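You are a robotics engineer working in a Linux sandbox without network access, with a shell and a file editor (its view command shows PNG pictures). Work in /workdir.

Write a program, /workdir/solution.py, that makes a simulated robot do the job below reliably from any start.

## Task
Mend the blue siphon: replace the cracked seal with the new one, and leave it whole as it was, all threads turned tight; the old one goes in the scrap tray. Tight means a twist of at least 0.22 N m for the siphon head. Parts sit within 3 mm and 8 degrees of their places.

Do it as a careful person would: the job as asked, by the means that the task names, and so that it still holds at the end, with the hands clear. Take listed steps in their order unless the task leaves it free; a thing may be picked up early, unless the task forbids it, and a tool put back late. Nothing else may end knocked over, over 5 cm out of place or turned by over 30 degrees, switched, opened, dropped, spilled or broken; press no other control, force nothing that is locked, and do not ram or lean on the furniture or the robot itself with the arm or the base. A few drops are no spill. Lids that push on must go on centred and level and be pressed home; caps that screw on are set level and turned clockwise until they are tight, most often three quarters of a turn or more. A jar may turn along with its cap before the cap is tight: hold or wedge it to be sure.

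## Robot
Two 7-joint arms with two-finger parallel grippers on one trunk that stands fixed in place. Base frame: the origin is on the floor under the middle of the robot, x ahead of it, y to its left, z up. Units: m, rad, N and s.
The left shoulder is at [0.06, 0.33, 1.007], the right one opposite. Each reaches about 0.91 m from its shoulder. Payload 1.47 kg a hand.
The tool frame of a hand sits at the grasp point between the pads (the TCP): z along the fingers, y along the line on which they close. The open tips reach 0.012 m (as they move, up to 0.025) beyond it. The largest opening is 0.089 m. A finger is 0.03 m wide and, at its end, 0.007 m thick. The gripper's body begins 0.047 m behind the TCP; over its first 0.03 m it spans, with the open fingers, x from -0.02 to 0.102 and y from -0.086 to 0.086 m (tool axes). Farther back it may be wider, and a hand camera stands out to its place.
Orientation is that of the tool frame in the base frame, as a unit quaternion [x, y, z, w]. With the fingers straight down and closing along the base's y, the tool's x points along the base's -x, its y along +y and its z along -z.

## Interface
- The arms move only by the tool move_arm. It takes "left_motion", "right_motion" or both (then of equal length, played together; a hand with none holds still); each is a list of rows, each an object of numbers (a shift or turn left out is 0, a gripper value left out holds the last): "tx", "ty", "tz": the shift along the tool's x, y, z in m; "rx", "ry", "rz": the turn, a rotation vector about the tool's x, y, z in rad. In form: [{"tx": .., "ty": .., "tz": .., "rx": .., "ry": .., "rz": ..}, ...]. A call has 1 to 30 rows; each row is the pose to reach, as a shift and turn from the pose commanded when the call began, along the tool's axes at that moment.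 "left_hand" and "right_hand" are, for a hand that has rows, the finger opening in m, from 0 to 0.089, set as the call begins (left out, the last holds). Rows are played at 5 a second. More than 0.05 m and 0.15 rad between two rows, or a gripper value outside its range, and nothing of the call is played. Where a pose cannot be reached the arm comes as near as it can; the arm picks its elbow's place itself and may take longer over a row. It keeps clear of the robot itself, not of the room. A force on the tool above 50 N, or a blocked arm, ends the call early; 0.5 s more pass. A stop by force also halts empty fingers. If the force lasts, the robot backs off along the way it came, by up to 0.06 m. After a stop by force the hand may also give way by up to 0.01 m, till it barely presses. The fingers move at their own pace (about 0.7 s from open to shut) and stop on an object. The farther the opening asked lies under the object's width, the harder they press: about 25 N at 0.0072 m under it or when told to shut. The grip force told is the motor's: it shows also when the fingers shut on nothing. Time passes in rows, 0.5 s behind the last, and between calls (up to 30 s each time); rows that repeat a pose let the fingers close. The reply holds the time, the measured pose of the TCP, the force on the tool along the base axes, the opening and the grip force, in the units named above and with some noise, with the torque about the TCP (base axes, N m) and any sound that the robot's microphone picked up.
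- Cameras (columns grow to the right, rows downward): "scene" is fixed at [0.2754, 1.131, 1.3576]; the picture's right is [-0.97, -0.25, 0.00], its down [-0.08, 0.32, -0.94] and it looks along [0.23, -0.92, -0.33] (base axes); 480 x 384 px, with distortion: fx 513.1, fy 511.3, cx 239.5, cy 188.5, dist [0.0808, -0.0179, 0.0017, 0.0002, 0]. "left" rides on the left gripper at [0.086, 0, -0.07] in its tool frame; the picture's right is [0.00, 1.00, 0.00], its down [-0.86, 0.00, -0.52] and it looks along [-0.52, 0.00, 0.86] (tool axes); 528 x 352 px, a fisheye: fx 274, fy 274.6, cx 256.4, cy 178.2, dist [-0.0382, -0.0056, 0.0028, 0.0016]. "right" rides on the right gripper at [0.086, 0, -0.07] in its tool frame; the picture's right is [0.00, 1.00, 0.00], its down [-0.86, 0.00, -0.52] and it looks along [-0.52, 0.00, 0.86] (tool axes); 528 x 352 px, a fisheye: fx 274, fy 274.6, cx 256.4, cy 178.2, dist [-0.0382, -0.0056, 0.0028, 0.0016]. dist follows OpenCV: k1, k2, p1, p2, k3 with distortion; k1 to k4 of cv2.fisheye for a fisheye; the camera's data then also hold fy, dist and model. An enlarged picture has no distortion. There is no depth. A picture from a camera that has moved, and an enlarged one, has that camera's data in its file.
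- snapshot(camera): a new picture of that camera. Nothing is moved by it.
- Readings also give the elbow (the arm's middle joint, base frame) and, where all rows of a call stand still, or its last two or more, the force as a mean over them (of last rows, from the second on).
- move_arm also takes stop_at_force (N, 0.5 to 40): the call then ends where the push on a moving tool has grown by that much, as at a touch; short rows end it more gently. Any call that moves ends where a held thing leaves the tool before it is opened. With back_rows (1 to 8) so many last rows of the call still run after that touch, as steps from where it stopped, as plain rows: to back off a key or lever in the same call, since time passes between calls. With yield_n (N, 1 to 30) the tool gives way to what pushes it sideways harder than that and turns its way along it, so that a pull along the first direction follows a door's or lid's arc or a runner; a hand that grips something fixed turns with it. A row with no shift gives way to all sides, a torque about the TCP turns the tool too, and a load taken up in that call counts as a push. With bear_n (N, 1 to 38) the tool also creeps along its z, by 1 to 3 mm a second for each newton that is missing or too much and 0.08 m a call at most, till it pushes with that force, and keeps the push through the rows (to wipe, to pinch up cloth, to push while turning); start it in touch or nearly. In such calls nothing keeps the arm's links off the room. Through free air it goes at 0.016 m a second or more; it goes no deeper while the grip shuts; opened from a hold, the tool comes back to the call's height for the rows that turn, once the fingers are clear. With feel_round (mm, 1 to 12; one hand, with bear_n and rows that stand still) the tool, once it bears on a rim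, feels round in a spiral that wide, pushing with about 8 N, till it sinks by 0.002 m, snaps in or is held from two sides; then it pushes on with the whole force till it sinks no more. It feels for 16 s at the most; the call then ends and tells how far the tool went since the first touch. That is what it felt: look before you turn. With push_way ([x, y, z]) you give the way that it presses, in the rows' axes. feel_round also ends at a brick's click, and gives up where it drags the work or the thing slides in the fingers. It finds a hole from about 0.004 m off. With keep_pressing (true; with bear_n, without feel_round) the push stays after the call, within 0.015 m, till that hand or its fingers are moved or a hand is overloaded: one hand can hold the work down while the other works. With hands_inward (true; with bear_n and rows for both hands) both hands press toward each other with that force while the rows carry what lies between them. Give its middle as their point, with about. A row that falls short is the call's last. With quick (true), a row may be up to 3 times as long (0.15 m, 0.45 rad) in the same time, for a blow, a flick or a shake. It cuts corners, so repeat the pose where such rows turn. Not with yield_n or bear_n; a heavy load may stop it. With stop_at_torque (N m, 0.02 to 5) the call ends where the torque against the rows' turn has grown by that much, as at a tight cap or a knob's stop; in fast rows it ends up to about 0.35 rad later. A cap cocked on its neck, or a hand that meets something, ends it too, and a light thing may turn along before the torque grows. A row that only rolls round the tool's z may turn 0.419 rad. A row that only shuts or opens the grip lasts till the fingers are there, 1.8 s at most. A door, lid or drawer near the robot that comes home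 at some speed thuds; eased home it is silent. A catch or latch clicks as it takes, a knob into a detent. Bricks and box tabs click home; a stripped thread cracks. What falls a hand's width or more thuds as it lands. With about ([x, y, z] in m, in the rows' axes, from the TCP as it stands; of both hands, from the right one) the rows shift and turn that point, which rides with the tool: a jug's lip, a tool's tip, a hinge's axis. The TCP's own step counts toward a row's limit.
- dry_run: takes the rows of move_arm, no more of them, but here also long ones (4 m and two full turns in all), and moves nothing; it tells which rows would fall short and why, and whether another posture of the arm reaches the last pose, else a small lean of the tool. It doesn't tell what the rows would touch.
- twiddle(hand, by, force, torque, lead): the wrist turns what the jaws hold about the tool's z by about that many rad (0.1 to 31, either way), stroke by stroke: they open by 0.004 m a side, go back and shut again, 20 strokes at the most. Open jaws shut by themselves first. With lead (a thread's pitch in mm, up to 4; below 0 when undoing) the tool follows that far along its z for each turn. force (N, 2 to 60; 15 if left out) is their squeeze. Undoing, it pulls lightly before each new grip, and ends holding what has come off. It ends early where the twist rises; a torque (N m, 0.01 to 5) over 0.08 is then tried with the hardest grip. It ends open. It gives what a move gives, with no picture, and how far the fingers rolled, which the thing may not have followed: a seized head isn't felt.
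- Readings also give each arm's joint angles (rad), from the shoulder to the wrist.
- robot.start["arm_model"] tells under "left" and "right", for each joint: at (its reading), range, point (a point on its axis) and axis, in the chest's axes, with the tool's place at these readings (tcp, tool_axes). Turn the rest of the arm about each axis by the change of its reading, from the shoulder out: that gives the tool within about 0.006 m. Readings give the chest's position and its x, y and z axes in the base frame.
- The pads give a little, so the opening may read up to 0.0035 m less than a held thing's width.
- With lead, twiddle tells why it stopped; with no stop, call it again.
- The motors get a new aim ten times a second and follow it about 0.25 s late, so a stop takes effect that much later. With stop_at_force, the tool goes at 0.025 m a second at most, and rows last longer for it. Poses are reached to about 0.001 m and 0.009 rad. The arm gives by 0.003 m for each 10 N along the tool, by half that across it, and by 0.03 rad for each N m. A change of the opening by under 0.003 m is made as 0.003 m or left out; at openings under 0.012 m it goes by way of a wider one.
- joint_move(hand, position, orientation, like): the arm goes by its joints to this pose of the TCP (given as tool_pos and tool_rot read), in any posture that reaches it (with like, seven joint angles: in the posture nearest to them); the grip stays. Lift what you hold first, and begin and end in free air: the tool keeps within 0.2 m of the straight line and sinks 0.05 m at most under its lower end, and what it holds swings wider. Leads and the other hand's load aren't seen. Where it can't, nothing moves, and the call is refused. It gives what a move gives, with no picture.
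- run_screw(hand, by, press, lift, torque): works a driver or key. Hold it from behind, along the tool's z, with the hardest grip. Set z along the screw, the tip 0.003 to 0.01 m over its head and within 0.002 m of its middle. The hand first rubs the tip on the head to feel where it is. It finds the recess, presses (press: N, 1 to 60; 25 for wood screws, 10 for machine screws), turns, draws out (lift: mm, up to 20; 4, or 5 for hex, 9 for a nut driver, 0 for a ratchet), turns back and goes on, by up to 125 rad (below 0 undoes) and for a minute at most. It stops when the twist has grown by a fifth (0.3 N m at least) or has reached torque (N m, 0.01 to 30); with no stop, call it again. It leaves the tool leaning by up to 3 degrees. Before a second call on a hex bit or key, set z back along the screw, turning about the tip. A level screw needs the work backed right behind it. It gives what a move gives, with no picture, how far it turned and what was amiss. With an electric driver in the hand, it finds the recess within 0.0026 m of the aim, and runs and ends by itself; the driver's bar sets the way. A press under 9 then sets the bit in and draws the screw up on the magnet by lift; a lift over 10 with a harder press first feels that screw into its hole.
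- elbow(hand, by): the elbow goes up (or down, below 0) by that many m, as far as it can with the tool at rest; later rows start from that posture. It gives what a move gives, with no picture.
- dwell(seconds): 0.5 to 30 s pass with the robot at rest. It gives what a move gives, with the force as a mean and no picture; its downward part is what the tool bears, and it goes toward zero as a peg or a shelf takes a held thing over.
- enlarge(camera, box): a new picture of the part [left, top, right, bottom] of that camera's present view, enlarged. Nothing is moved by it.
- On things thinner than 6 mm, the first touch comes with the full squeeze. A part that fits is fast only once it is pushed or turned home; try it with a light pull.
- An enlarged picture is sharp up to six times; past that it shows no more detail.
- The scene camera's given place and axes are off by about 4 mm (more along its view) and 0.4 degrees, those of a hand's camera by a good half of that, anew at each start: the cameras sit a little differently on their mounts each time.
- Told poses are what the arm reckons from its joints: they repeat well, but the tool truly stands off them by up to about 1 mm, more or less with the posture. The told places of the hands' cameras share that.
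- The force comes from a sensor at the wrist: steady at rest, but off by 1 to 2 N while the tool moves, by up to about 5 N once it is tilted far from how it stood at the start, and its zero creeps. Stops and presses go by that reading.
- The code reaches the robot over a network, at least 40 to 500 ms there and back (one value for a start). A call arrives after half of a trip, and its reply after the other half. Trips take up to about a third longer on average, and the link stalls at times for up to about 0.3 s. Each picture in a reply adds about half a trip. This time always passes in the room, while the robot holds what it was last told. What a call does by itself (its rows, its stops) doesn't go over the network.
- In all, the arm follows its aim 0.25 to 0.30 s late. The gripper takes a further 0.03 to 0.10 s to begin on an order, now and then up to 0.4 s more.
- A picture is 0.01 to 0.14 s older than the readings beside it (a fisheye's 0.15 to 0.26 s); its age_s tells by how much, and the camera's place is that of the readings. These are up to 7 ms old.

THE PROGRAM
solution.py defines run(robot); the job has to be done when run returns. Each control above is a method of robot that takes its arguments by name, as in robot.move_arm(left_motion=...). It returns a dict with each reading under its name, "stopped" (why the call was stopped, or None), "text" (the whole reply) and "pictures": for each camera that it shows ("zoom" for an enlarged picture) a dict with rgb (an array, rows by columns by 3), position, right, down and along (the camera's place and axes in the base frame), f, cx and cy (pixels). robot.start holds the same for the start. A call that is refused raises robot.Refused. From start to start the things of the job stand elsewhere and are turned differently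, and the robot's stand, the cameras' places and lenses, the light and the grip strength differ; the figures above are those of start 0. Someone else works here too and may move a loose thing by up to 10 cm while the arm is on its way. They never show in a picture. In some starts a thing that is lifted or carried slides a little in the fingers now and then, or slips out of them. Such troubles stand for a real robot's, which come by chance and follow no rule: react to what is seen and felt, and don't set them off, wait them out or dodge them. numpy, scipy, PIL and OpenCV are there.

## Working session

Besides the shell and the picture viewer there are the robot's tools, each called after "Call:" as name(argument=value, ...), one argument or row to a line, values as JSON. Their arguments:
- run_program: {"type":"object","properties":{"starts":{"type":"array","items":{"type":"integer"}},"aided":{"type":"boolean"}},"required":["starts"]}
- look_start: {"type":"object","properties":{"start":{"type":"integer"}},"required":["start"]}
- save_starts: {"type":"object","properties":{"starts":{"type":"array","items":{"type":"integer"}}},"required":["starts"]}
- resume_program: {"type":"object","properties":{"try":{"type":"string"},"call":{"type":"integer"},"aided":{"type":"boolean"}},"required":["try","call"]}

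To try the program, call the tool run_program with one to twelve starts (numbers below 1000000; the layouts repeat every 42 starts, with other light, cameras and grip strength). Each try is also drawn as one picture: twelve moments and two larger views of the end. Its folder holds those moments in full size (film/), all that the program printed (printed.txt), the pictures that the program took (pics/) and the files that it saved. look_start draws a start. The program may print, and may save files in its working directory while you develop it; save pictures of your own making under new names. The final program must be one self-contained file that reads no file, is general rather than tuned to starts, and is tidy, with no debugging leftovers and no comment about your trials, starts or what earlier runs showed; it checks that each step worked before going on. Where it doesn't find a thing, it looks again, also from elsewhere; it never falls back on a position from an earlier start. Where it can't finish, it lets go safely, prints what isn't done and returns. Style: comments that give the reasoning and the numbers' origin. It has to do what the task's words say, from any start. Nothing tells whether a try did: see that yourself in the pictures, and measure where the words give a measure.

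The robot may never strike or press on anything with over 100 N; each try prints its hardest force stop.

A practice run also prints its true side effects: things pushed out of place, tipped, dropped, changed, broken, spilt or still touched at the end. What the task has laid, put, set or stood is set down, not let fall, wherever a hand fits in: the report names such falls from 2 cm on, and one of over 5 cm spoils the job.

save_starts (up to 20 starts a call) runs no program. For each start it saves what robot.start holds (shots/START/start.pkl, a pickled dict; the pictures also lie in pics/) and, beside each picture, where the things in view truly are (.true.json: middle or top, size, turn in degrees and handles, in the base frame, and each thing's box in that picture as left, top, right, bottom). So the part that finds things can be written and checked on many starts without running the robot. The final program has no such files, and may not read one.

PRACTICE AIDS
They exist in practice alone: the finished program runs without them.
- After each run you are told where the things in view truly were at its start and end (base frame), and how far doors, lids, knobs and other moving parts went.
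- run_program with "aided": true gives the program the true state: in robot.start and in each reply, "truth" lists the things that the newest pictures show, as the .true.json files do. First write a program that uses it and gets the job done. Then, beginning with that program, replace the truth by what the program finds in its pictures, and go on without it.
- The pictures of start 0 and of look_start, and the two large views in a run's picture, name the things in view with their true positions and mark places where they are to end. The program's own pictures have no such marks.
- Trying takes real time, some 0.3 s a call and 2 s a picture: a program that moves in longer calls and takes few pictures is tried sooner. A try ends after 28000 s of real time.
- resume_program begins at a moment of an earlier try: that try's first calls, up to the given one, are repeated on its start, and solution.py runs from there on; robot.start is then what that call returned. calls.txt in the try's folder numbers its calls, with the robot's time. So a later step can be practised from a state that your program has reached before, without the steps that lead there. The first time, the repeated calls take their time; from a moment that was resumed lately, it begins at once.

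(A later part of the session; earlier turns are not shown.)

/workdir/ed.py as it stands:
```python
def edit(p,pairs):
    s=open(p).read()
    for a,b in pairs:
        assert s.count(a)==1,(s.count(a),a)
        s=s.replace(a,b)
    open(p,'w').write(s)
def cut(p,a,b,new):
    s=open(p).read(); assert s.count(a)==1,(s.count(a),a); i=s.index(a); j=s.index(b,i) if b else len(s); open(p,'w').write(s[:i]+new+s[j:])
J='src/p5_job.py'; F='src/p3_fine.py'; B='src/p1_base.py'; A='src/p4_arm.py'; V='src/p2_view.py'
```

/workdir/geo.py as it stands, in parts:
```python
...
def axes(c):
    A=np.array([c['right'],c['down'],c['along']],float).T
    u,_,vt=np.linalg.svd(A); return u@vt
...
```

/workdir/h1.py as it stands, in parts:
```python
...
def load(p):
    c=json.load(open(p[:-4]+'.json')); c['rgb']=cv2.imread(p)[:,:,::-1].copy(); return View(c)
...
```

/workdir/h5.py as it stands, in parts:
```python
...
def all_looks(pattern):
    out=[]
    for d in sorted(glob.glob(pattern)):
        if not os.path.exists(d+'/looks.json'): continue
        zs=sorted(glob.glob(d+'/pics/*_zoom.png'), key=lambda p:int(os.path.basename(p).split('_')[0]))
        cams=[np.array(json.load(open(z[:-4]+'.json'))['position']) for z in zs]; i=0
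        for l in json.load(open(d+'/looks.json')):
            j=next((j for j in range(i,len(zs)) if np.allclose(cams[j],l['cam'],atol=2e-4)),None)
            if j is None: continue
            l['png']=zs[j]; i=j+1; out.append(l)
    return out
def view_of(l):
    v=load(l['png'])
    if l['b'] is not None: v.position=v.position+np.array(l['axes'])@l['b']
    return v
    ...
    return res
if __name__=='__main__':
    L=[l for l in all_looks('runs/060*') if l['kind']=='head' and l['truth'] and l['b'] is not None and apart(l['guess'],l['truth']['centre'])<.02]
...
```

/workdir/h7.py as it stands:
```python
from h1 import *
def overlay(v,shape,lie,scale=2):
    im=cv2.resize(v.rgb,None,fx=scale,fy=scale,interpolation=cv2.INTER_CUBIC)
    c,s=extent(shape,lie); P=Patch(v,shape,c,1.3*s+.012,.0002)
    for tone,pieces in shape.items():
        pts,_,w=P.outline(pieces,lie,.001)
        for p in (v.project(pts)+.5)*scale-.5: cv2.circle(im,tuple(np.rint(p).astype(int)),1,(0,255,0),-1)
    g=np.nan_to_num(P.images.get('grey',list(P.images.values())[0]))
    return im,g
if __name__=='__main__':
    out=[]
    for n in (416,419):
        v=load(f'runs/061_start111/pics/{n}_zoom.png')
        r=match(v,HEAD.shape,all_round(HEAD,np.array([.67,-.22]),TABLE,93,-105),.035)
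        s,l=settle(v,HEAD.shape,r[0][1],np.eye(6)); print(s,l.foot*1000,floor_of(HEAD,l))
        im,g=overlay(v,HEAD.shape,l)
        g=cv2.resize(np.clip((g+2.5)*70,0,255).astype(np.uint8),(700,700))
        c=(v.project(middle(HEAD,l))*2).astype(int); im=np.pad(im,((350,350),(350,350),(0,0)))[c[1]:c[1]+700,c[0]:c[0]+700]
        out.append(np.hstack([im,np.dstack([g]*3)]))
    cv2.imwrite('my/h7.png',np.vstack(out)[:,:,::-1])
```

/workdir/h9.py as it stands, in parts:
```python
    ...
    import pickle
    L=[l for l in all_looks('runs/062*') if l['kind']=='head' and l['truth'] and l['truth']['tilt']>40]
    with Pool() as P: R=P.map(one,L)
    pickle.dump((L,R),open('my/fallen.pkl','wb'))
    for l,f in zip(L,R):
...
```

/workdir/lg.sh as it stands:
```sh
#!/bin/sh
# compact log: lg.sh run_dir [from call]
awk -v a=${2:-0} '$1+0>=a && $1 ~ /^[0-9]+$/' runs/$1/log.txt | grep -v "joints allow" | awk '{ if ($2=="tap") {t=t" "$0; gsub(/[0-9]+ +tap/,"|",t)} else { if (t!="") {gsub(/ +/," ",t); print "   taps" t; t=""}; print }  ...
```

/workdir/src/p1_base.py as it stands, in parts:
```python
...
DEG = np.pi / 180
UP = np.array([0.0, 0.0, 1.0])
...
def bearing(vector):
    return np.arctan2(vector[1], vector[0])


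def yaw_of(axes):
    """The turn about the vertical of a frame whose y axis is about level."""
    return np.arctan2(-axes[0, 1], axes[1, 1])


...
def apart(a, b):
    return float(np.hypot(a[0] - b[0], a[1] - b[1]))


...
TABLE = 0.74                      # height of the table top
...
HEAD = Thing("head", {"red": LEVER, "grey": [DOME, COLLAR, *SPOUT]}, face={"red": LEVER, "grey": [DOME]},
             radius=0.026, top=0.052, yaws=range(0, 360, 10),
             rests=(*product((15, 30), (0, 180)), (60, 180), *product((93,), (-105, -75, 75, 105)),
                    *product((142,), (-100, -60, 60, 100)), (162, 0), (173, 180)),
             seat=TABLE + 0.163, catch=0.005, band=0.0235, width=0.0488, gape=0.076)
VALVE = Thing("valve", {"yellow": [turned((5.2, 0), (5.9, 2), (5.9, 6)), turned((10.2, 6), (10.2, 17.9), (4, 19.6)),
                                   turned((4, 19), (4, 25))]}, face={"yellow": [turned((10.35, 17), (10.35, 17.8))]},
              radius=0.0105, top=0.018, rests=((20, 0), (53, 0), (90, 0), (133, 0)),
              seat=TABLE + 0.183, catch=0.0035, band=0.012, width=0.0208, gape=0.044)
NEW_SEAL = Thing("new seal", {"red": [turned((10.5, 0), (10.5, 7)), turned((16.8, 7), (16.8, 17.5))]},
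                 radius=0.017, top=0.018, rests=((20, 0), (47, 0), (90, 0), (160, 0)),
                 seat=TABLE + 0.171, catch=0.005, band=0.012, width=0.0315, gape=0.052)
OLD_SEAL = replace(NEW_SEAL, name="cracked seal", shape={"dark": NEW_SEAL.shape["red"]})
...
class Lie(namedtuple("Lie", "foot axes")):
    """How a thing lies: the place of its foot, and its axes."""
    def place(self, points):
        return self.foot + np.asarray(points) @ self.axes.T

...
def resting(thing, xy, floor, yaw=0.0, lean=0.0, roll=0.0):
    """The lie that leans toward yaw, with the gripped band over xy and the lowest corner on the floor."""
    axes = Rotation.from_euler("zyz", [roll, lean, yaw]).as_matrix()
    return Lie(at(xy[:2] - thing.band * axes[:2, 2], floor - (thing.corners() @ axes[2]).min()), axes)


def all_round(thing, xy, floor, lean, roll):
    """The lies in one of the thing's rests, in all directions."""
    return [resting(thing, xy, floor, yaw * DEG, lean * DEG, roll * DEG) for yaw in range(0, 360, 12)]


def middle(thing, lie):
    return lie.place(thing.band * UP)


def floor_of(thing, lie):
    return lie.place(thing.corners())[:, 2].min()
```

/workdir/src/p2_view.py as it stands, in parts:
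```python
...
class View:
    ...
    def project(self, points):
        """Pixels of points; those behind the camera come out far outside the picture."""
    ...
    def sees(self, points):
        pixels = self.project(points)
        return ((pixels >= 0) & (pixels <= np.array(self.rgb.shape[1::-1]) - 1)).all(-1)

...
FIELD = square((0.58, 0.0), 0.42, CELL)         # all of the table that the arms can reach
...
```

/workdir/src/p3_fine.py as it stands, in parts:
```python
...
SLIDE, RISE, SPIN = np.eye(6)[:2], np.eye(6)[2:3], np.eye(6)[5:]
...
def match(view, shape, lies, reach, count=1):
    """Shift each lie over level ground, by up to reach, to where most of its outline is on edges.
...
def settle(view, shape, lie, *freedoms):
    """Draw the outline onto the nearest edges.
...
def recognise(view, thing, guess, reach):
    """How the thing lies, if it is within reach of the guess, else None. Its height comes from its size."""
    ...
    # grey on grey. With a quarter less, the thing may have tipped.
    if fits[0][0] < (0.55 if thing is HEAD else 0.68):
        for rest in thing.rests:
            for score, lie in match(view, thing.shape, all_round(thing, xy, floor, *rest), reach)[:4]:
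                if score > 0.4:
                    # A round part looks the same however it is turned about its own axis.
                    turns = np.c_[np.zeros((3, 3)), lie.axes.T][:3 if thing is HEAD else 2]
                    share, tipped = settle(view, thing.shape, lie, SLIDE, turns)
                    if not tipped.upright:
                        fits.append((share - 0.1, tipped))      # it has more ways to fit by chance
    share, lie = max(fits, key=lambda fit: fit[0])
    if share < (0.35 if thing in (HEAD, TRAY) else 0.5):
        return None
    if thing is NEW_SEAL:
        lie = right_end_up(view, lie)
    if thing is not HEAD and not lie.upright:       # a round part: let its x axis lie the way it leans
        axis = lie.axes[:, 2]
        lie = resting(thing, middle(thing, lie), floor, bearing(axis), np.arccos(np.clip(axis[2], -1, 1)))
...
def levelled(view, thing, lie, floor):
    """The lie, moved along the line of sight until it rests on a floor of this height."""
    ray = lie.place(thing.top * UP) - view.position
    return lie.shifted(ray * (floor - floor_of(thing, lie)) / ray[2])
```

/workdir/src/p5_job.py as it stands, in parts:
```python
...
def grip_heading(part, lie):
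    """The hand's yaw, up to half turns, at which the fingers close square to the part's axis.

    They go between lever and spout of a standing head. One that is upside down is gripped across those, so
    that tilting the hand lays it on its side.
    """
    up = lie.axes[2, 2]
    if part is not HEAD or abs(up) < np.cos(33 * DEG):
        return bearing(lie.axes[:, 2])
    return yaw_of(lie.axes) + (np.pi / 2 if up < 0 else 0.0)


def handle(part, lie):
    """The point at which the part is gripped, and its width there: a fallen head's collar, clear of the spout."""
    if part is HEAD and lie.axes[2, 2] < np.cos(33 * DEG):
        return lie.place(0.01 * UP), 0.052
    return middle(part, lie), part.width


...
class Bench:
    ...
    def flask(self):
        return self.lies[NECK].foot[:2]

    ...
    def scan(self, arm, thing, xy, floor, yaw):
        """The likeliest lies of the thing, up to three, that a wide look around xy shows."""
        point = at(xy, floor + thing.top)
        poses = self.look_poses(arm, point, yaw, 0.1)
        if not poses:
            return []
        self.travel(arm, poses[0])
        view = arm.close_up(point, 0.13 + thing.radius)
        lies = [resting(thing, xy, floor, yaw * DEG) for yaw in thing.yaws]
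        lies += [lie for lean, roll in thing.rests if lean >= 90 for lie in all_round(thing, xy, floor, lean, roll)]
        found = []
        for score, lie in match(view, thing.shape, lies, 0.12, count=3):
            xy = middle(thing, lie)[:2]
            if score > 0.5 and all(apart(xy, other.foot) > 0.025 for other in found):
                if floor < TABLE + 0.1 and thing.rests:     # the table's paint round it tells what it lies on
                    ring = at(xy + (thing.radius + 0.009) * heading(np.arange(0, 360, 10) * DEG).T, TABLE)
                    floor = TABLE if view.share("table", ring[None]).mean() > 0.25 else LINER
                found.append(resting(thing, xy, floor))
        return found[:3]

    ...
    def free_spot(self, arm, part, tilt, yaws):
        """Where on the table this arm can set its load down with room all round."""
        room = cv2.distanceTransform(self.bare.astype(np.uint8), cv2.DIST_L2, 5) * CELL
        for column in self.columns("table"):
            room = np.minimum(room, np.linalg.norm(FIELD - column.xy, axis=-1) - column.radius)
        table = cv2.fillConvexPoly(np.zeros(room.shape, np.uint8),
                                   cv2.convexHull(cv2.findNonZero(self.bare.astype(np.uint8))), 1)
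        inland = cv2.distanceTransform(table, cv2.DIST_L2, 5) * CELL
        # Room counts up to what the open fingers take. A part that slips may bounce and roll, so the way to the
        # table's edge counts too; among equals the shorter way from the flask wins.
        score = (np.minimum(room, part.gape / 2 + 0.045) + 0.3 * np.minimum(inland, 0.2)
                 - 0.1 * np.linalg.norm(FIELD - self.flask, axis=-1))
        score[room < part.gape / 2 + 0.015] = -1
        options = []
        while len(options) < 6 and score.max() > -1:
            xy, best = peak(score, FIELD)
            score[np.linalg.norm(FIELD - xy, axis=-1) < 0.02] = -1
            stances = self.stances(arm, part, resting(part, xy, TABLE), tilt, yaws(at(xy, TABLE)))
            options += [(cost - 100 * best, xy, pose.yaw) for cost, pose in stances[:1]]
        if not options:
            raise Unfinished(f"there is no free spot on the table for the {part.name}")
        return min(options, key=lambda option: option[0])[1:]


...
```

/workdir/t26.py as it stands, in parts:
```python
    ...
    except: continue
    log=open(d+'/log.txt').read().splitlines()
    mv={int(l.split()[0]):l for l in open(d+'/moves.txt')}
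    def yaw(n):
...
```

```bash
cd /workdir; cat > h10.py <<'E'
from h5 import *
import pickle,re
L,R=pickle.load(open('my/fallen.pkl','rb'))
for l,f in zip(L,R):
    if f:
        b=max(f,key=lambda x:x[2]); print(tuple(np.rint(Rotation.from_matrix(b[3][1]).as_euler('zyz',degrees=True)[[1,0]]).astype(int).tolist()),end=' ')
print()
# widths at the grip
for d in sorted(glob.glob('runs/0[56]*')):
    if not os.path.exists(d+'/moves.txt'): continue
    M={int(x.split()[0]):x for x in open(d+'/moves.txt')}
    for x in open(d+'/log.txt'):
        m=re.match(r'(\d+) take (\w+) (.*?) +-> True',x)
        if m:
            w=re.search(r' w([\d.]+) ([-\d.]+)',M.get(int(m[1])-2,' w0 0'))
            open('my/w.txt','a').write(f'{m[3].replace(" ","_")} {w[1]} {w[2]} {d}\n')
E
rm -f my/w.txt; python3 h10.py; python3 - <<'E'
import numpy as np,collections
D=collections.defaultdict(list)
for x in open('my/w.txt'):
    a=x.split(); D[a[0]].append((float(a[1])*1000,float(a[2])))
for k,v in D.items():
    v=np.array(v); v=v[v[:,0]>0]; o=np.argsort(v[:,0]); print(k,len(v),np.median(v,0),'low',v[o[:4]].tolist(),'high',v[o[-12:]].tolist())
E
```

```text
(141, 100) (142, 99) (141, 100) (91, 108) (93, 109) (92, 107) (92, 110) (90, 108) (92, 107) (139, 99) (140, 100) (142, 99) (96, -108) (93, -107) (93, -107) (92, -108) (93, -108) (89, -107) (90, -107) (90, -108) (93, -108) (92, -106) (100, 74) (94, 76) (90, 73) (94, -108) (92, -109) (93, -108) (93, -107) (140, 99) (141, 99) (142, 97) (89, -107) (89, -108) (92, -107) 
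valve 105 [20.8 18.2] low [[20.299999999999997, 19.3], [20.5, 17.1], [20.7, 18.6], [20.7, 18.3]] high [[20.9, 4.4], [20.9, 18.4], [20.9, 18.7], [20.9, 16.6], [20.9, 16.5], [20.9, 17.6], [20.9, 17.7], [20.9, 17.7], [20.9, 17.9], [20.9, 18.5], [20.9, 18.1], [20.9, 18.1]]
cracked_seal 48 [30.4  5.8] low [[28.5, 10.1], [29.6, 5.7], [29.9, 6.0], [30.0, 6.5]] high [[30.8, 5.1], [30.8, 5.5], [30.8, 5.6], [30.8, 5.2], [30.8, 7.1], [30.900000000000002, 5.0], [30.900000000000002, 4.2], [30.900000000000002, 5.0], [31.2, 5.0], [31.2, 5.5], [31.3, 6.1], [33.7, 18.9]]
new_seal 57 [30.5  5.8] low [[16.0, 5.5], [16.0, 7.0], [16.1, 7.0], [29.9, 5.6]] high [[30.8, 5.7], [30.8, 6.4], [30.8, 4.8], [30.8, 6.2], [30.8, 5.8], [30.8, 4.3], [30.900000000000002, 5.2], [30.900000000000002, 5.9], [31.099999999999998, 8.2], [31.2, 5.2], [31.3, 6.3], [31.3, 6.2]]
head 53 [48.8 16.7] low [[48.599999999999994, 20.2], [48.599999999999994, 16.5], [48.599999999999994, 16.3], [48.599999999999994, 16.9]] high [[49.0, 16.0], [49.0, 16.6], [50.4, 17.6], [50.4, 17.8], [50.5, 2.4], [50.7, 16.7], [50.8, 4.0], [50.8, 3.8], [51.1, 18.1], [51.3, 16.5], [52.1, 20.7], [53.199999999999996, 10.5]]
```

```bash
cd /workdir; grep -E "0.0337|0.0521|0.0513|0.0511|0.0285" my/w.txt; d=$(grep "0.0337" my/w.txt | awk '{print $4}'); n=$(grep -n "w0.0337" $d/moves.txt | head -1 | cut -d: -f2 | awk '{print $1}'); sh lg.sh $(basename $d) $((n-15)) 200 | head -8; awk -v n=$n '$1>=n-3 && $1<=n+3' $d/moves.txt | cut -c1-125
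cat > h11.py <<'E'
from h5 import *
import re
RESTS=[(93,r) for r in (-108,-73,73,108)]+[(142,r) for r in (-100,-57,57,100)]+[(162,0),(173,180)]
def one(a):
    p,c=a; v=load(p); c=np.array(c)
    if not v.sees(c): return None
    res=[]
    for step in (12,10):
        lies=[resting(HEAD,c[:2],TABLE,y*DEG,l*DEG,r*DEG) for l,r in RESTS for y in range(0,360,step)]
        res.append(match(v,HEAD.shape,lies,.02)[0][0])
    return res,v.project(c),np.linalg.norm(c-v.position)
if __name__=='__main__':
    jobs=[]
    for d in sorted(glob.glob('runs/062*')):
        L=all_looks(d); zs=sorted(glob.glob(d+'/pics/*_zoom.png'), key=lambda p:int(os.path.basename(p).split('_')[0]))
        for a,b in zip(L,L[1:]):
            if a['kind']=='head' and a['truth'] and a['truth']['tilt']>40 and apart(a['guess'],a['truth']['centre'])>.05:
                for z in zs[zs.index(a['png'])+1:zs.index(b['png'])]: jobs.append((z,a['truth']['centre'],a['truth']['tilt'],apart(a['guess'],a['truth']['centre'])))
    with Pool() as P: R=P.map(one,[j[:2] for j in jobs])
    for j,r in zip(jobs,R): print(j[0][14:],j[2],round(j[3],3),r)
E
python3 h11.py
```

```text
cracked_seal 0.0337 18.9 runs/058_start71
cracked_seal 0.0285 10.1 runs/059_start85
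head 0.0513 16.5 runs/062_start1001
head 0.0511 18.1 runs/062_start1002
head 0.0521 20.7 runs/062_start1004
140 look l valve yaw 256 [507.1 135.4 752.1] q [1.0] dg [-1.2 -0.5 -0.4] err [-1.9 -0.6 0.1] -102.00 0
140 move valve table -> None
140 choose_hand cracked seal tray -> ('left', 256, 4)
145 look l cracked seal yaw 256 [605.1 82.7 919.1] q [0.93] dg [-0.4 -0.7 -0.9] err [-1.9 -0.3 -0.9] -113.00 0
153 take left cracked seal -> True
157 look l scrap tray yaw 206 [738.6 105.1 754. ] y 0.4 lean 0 q [0.58] dg [-5.4 5.1 0. ] err [-1.4 0.1 0. ] -90.00 0
162 lower left -> 0.30
167 look l scrap tray yaw 202 [738.6 105. 754. ] y 0.4 lean 0 q [0.61] dg [-0. -0.1 0. ] err [-1.4 0. 0. ] -90.00 0
149 t310.1 l n5 [0.6054, 0.0814, 0.9643] yaw -104.3 tilt 3.9 F[0.1, -0.1, -0.1] T[0.01, 0.03, 0.0] w0.0514 0.1 q[1.251, 0.843
150 t312.0 l n5 [0.6044, 0.0819, 0.9446] yaw -104.2 tilt 3.8 F[0.1, -0.2, -0.1] T[0.02, 0.02, -0.01] w0.0514 0.0 q[1.264, 0.8
151 t313.9 l n4 [0.6049, 0.082, 0.945] yaw -104.2 tilt 3.9 F[0.8, 0.0, -0.1] T[0.0, 0.02, 0.0] w0.0337 18.9 q[1.264, 0.855, -
152 t315.7 l n5 [0.6051, 0.082, 0.9566] yaw -104.2 tilt 3.9 F[0.0, 0.0, -0.2] T[-0.01, 0.0, -0.01] w0.0337 18.3 q[1.257, 0.84
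153 t317.4 l n4 [0.6049, 0.0817, 0.9892] yaw -104.2 tilt 3.9 F[0.0, -0.2, -0.2] T[0.02, 0.0, -0.01] w0.0337 18.7 q[1.239, 0.8
154 t319.6 l n7 [0.6915, 0.0902, 0.9894] yaw -154.5 tilt -0.1 F[-0.2, -0.4, -0.4] T[0.02, -0.01, -0.01] w0.0337 18.4 q[0.651,
1001/pics/176_zoom.png 142 0.101 ([0.5085008523477523, 0.6368493965899301], array([266.9, 384.3]), np.float64(0.3431294362190455))
1002/pics/209_zoom.png 141 0.084 ([0.4019538534664091, 0.37744106142581896], array([298.6, 346.6]), np.float64(0.3544562173245097))
1002/pics/214_zoom.png 141 0.084 ([0.5640475085866511, 0.4511050010496939], array([217.8, 147.8]), np.float64(0.3228047242529143))
1002/pics/220_zoom.png 141 0.084 ([0.4769652214138145, 0.4769652214138145], array([477.9, 419.6]), np.float64(0.37247363665097155))
1002/pics/225_zoom.png 141 0.084 ([0.5252260787311239, 0.4757809790099931], array([437. , 171.8]), np.float64(0.3456808499179554))
1002/pics/228_zoom.png 141 0.084 ([0.5483868429593177, 0.4494565270785846], array([204.4, 154.7]), np.float64(0.3240063270987158))
1002/pics/270_zoom.png 93 0.124 ([0.5289313468155968, 0.5917552761352198], array([278.6,  67.3]), np.float64(0.3315715005847156))
1002/pics/337_zoom.png 93 0.136 ([0.6753908336280728, 0.6559523150464603], array([210.1, 388.1]), np.float64(0.38367114825068627))
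1002/pics/376_zoom.png 93 0.073 ([0.6699715410547165, 0.8149451920042153], array([238.6, 159.8]), np.float64(0.328107924317594))
1004/pics/191_zoom.png 92 0.067 ([0.7208907059649802, 0.6314513030316204], array([192.2, 290.6]), np.float64(0.34580352803289893))
1004/pics/326_zoom.png 142 0.129 ([0.44127856307564833, 0.42589025307382916], array([304.4,  59. ]), np.float64(0.32627456229378354))
1004/pics/330_zoom.png 142 0.129 ([0.5763068120876798, 0.5083567525530684], array([236.9, 394.2]), np.float64(0.3764425719814379))
1004/pics/335_zoom.png 142 0.129 ([0.31903772835825145, 0.31974147721681323], array([  7.8, 114.2]), np.float64(0.3934791099918775))
1004/pics/338_zoom.png 142 0.129 ([0.6734897077942867, 0.5900983123720246], array([153.9, 259.8]), np.float64(0.33793534884649157))
1004/pics/342_zoom.png 142 0.129 ([0.6445605010424343, 0.5980783692707453], array([352.3, 303.5]), np.float64(0.34376266522122495))
1004/pics/385_zoom.png 93 0.125 ([0.6281952665893377, 0.6434457924609507], array([277. ,  91.4]), np.float64(0.35664330920402804))
1004/pics/389_zoom.png 93 0.125 ([0.6358251676116452, 0.6396932620566971], array([117.3, 279.3]), np.float64(0.35731544886836347))
1004/pics/393_zoom.png 93 0.125 ([0.6365429745270156, 0.6745654486751983], array([277.9, 328.2]), np.float64(0.32829154725639836))
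```

```bash
cd /workdir; cat > e14.py <<'E'
from ed import *
edit(B,[('(-105, -75, 75, 105)','(-108, -73, 73, 108)'),('(-100, -60, 60, 100)','(-100, -57, 57, 100)')])
edit(F,[('''                    if not tipped.upright:
''','''                    if thing is HEAD and fallen(tipped):        # from the side, its model is a millimetre off
                        share = match(view, thing.shape, [tipped], 0.002)[0][0] - 0.1
                    if not tipped.upright:
''')])
edit(B,[('''def middle(thing, lie):''','''def fallen(lie):
    """Whether the head leans by more than it can while it sits askew on the flask."""
    return lie.axes[2, 2] < np.cos(45 * DEG)


def middle(thing, lie):''')])
edit(J,[('''    up = lie.axes[2, 2]
    if part is not HEAD or abs(up) < np.cos(33 * DEG):
        return bearing(lie.axes[:, 2])
    return yaw_of(lie.axes) + (np.pi / 2 if up < 0 else 0.0)
''','''    if part is HEAD and not fallen(lie):
        return yaw_of(lie.axes)
    if part is HEAD and lie.axes[2, 2] < np.cos(155 * DEG):
        return yaw_of(lie.axes) + np.pi / 2
    return bearing(lie.axes[:, 2])
'''),
('''    if part is HEAD and lie.axes[2, 2] < np.cos(33 * DEG):
        return lie.place(0.01 * UP), 0.052
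''','''    if part is HEAD and fallen(lie):
        return lie.place(0.01 * UP), 0.0505
'''),
('if score > 0.5 and all(','if score > 0.4 and all('),
('''        # table's edge counts too; among equals the shorter way from the flask wins.
        score = (np.minimum(room, part.gape / 2 + 0.045) + 0.3 * np.minimum(inland, 0.2)
                 - 0.1 * np.linalg.norm(FIELD - self.flask, axis=-1))
''','''        # table's edge counts too, and so does lying beyond 0.62, up to where a hand reaches at any tilt that
        # righting takes. Among equals the shorter way from the flask wins.
        far = np.linalg.norm(FIELD - arm.shoulder[:2], axis=-1)
        score = (np.minimum(room, part.gape / 2 + 0.045) + 0.3 * np.minimum(inland, 0.2)
                 - 0.4 * np.maximum(far - 0.62, 0) - 0.1 * np.linalg.norm(FIELD - self.flask, axis=-1))
'''),
])
E
python3 e14.py; cat t28.py; cat > h12.py <<'E'
from h5 import *
def one(l):
    v=view_of(l); g=Lie(np.array(l['guess']),np.array(l['gaxes']))
    T={t.name:t for t in (HEAD,VALVE,NEW_SEAL,OLD_SEAL)}[l['kind']]
    lie=recognise(v,T,g,.035 if T is HEAD else .025)
    if lie is None: return None
    lie=levelled(v,T,lie,floor_of(T,g))
    return np.arccos(np.clip(lie.axes[2,2],-1,1))/DEG, apart(lie.place({HEAD:.035,VALVE:.0125}.get(T,.009)*UP),l['truth']['centre'])*1000
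if __name__=='__main__':
    L=[l for l in all_looks(sys.argv[1]) if l['kind'] in sys.argv[2].split(',') and l['truth']]
    with Pool() as P: R=P.map(one,L)
    ok=0
    for l,r in zip(L,R):
        d=apart(l['guess'],l['truth']['centre'])
        if r and abs(r[0]-l['truth']['tilt'])<8 and r[1]<5 or (r is None and d>.06): ok+=1
        else: print(l['png'][5:],l['call'],l['kind'],'d %.0f'%(d*1000),l['truth']['tilt'],r)
    print(ok,len(L))
E
time python3 h12.py 'runs/06[02]*' 'head,valve,new seal,cracked seal'
```

```text
# where are head and valve set aside?
import pickle,glob,json,sys,numpy as np,cv2
from solution import *
class R: pass
tiles=[]
for n in range(0,42):
    r=R(); r.start=pickle.load(open('shots/%d/start.pkl'%n,'rb'))
    j=Job(r); j.survey(); j.turner,j.holder=sorted(j.arms,key=lambda a:apart(a.shoulder,j.flask))
    img=np.dstack([j.bare*90]*3).astype(np.uint8)
    px=lambda p:(int(round((p[1]-FIELD[0,0,1])/CELL)),int(round((p[0]-FIELD[0,0,0])/CELL)))
    for p,rad,c in ((j.flask,.042,(255,100,0)),(j.dish,.05,(200,200,200)),(j.lies[TRAY].foot,.06,(0,220,255))): cv2.circle(img,px(p),int(rad/CELL),c,1)
    j.stack.pop(); del j.lies[HEAD]
    xy,yaw=j.free_spot(j.turner,HEAD,0.0,lambda p:None); j.lies[HEAD]=resting(HEAD,xy,TABLE); cv2.circle(img,px(xy),6,(0,0,255),-1)
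    arm=j.choose_hand(VALVE,'table')[0][0]; j.stack.pop(); del j.lies[VALVE]
    v,yaw=j.free_spot(arm,VALVE,0.0,lambda p:None); cv2.circle(img,px(v),3,(0,255,0),-1)
    img=img[::-1,::-1][10:190].copy(); cv2.putText(img,str(n),(2,12),0,.4,(255,255,255)); tiles.append(img)
cv2.imwrite(sys.argv[1],np.vstack([np.hstack(tiles[i:i+7]) for i in range(0,42,7)]))
060_start98/pics/151_zoom.png 119 valve d 1 0 (np.float64(29.473792562251095), 1.2503636528260091)
062_start1002/pics/170_zoom.png 138 head d 41 0 None
062_start1002/pics/450_zoom.png 397 new seal d 8 90 None
062_start1002/pics/482_zoom.png 428 new seal d 3 90 None
062_start1004/pics/195_zoom.png 160 head d 10 92 (np.float64(100.27622875338136), 1.9817571425522913)
410 415
real	5m40.889s
user	9m0.597s
sys	0m19.739s
```

```bash
cd /workdir; cat > h13.py <<'E'
from h5 import *
from h7 import overlay
TH={t.name:t for t in (HEAD,VALVE,NEW_SEAL,OLD_SEAL)}
def one(l):
    v=view_of(l); g=Lie(np.array(l['guess']),np.array(l['gaxes'])); T=TH[l['kind']]; xy=middle(T,g); fits=[]
    for rest in T.rests:
        for score,lie in match(v,T.shape,all_round(T,xy,floor_of(T,g),*rest),.025)[:4]:
            if score>.4:
                s,t=settle(v,T.shape,lie,SLIDE,np.c_[np.zeros((3,3)),lie.axes.T][:2])
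                fits.append((s,score,match(v,T.shape,[t],.002)[0][0],tuple(t),rest))
    b=max(fits,key=lambda f:f[0]); t=Lie(*b[3])
    im,_=overlay(v,T.shape,t); c=(v.project(middle(T,t))*2).astype(int)
    return b,np.pad(im,((200,200),(200,200),(0,0)))[c[1]:c[1]+400,c[0]:c[0]+400]
if __name__=='__main__':
    L=[l for l in all_looks('runs/06[02]*') if l['kind'] in('new seal','valve') and l['truth'] and 40<l['truth']['tilt']<170 and apart(l['guess'],l['truth']['centre'])<.03]
    with Pool() as P: R=P.map(one,L)
    for l,(b,_) in zip(L,R): print(l['png'][9:18],l['call'],l['kind'],'sh %.2f sc %.2f sc2 %.2f'%b[:3],'lean %.0f'%(np.arccos(b[3][1][2,2])/DEG),l['truth']['tilt'])
    o=np.argsort([b[0] for b,_ in R])[:6]
    cv2.imwrite('my/h13.png',np.vstack([np.hstack([R[i][1] for i in o[k:k+3]]) for k in (0,3)])[:,:,::-1])
E
python3 h13.py
```

```text
start91/p 220 valve sh 0.74 sc 0.86 sc2 0.91 lean 85 91
start91/p 223 valve sh 0.83 sc 0.87 sc2 0.92 lean 89 91
start91/p 226 valve sh 0.92 sc 0.83 sc2 0.89 lean 94 91
start99/p 232 valve sh 0.76 sc 0.78 sc2 0.94 lean 91 91
start99/p 235 valve sh 0.75 sc 0.73 sc2 0.91 lean 92 91
start99/p 240 valve sh 0.93 sc 0.74 sc2 0.89 lean 88 91
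start99/p 245 valve sh 0.87 sc 0.77 sc2 0.93 lean 93 91
start1001 236 new seal sh 0.96 sc 0.70 sc2 0.96 lean 90 90
start1001 239 new seal sh 0.96 sc 0.89 sc2 0.94 lean 91 90
start1001 242 new seal sh 0.96 sc 0.76 sc2 0.94 lean 88 90
start1001 248 new seal sh 0.84 sc 0.89 sc2 0.93 lean 91 90
start1001 267 new seal sh 0.89 sc 0.73 sc2 0.92 lean 91 90
start1001 270 new seal sh 0.80 sc 0.79 sc2 0.95 lean 89 90
start1002 385 new seal sh 0.89 sc 0.72 sc2 0.95 lean 90 90
start1002 388 new seal sh 0.94 sc 0.77 sc2 0.96 lean 91 90
start1002 391 new seal sh 0.94 sc 0.92 sc2 0.95 lean 91 90
start1002 397 new seal sh 0.59 sc 0.73 sc2 0.94 lean 94 90
start1002 404 new seal sh 0.74 sc 0.92 sc2 0.96 lean 93 90
start1002 409 new seal sh 0.74 sc 0.93 sc2 0.96 lean 92 90
start1002 428 new seal sh 0.58 sc 0.60 sc2 0.95 lean 93 90
start1002 431 new seal sh 0.73 sc 0.90 sc2 0.96 lean 93 90
start1003 174 new seal sh 0.98 sc 0.74 sc2 0.96 lean 90 90
start1003 177 new seal sh 0.96 sc 0.78 sc2 0.95 lean 92 90
start1003 180 new seal sh 0.94 sc 0.80 sc2 0.95 lean 93 90
start1003 189 new seal sh 0.97 sc 0.93 sc2 0.94 lean 91 90
start1003 208 new seal sh 0.95 sc 0.68 sc2 0.97 lean 91 90
start1003 211 new seal sh 0.96 sc 0.94 sc2 0.97 lean 90 90
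start1004 412 new seal sh 0.98 sc 0.64 sc2 0.96 lean 90 90
start1004 417 new seal sh 0.92 sc 0.88 sc2 0.95 lean 92 90
start1004 420 new seal sh 0.98 sc 0.84 sc2 0.96 lean 89 90
start1004 424 new seal sh 0.99 sc 0.90 sc2 0.96 lean 90 90
```

View /workdir/my/h13.png

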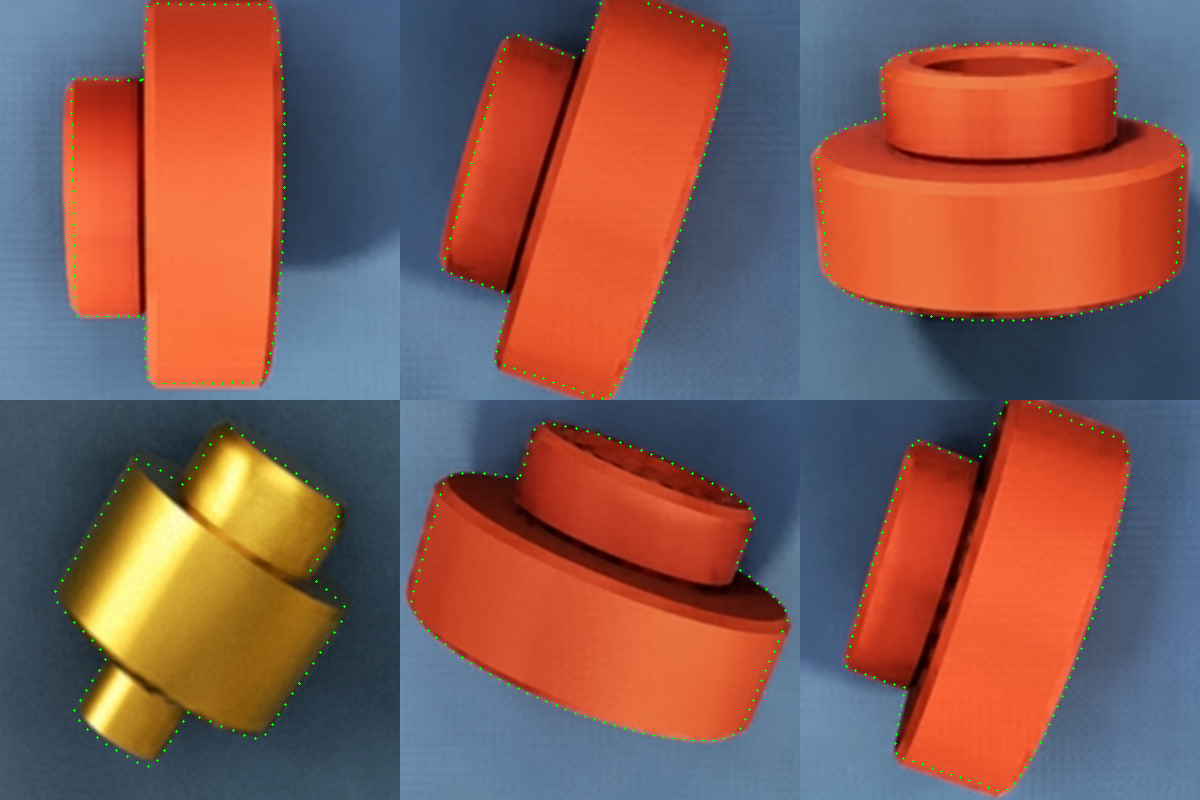

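```bash
cd /workdir && cat build.sh && wc -l src/*.py && ls old
```

```text
cd /workdir && cat src/p1_base.py src/p2_view.py src/p3_fine.py src/p4_arm.py src/p5_job.py ${1:+src/$1} > solution.py && python3 -c "import ast;ast.parse(open('/workdir/solution.py').read())"
   121 src/hooks.py
    68 src/hooks_v1.py
   184 src/p1_base.py
   161 src/p2_view.py
   194 src/p3_fine.py
   253 src/p4_arm.py
   861 src/p5_job.py
    16 src/x.py
    65 src/x_b.py
    46 src/x_c.py
    78 src/x_eng.py
    13 src/x_feel.py
    20 src/x_tol.py
    54 src/x_top.py
  2134 total
hooks_v1.py
p1_base.py
p2_view.py
p3_fine.py
p4_arm.py
p5_job.py
solution_clean_v3.py
solution_clean_v4.py
src_v2a
src_v2b
src_v2c
src_v2d
src_v2e
src_v4
x.py
x_tol.py
```

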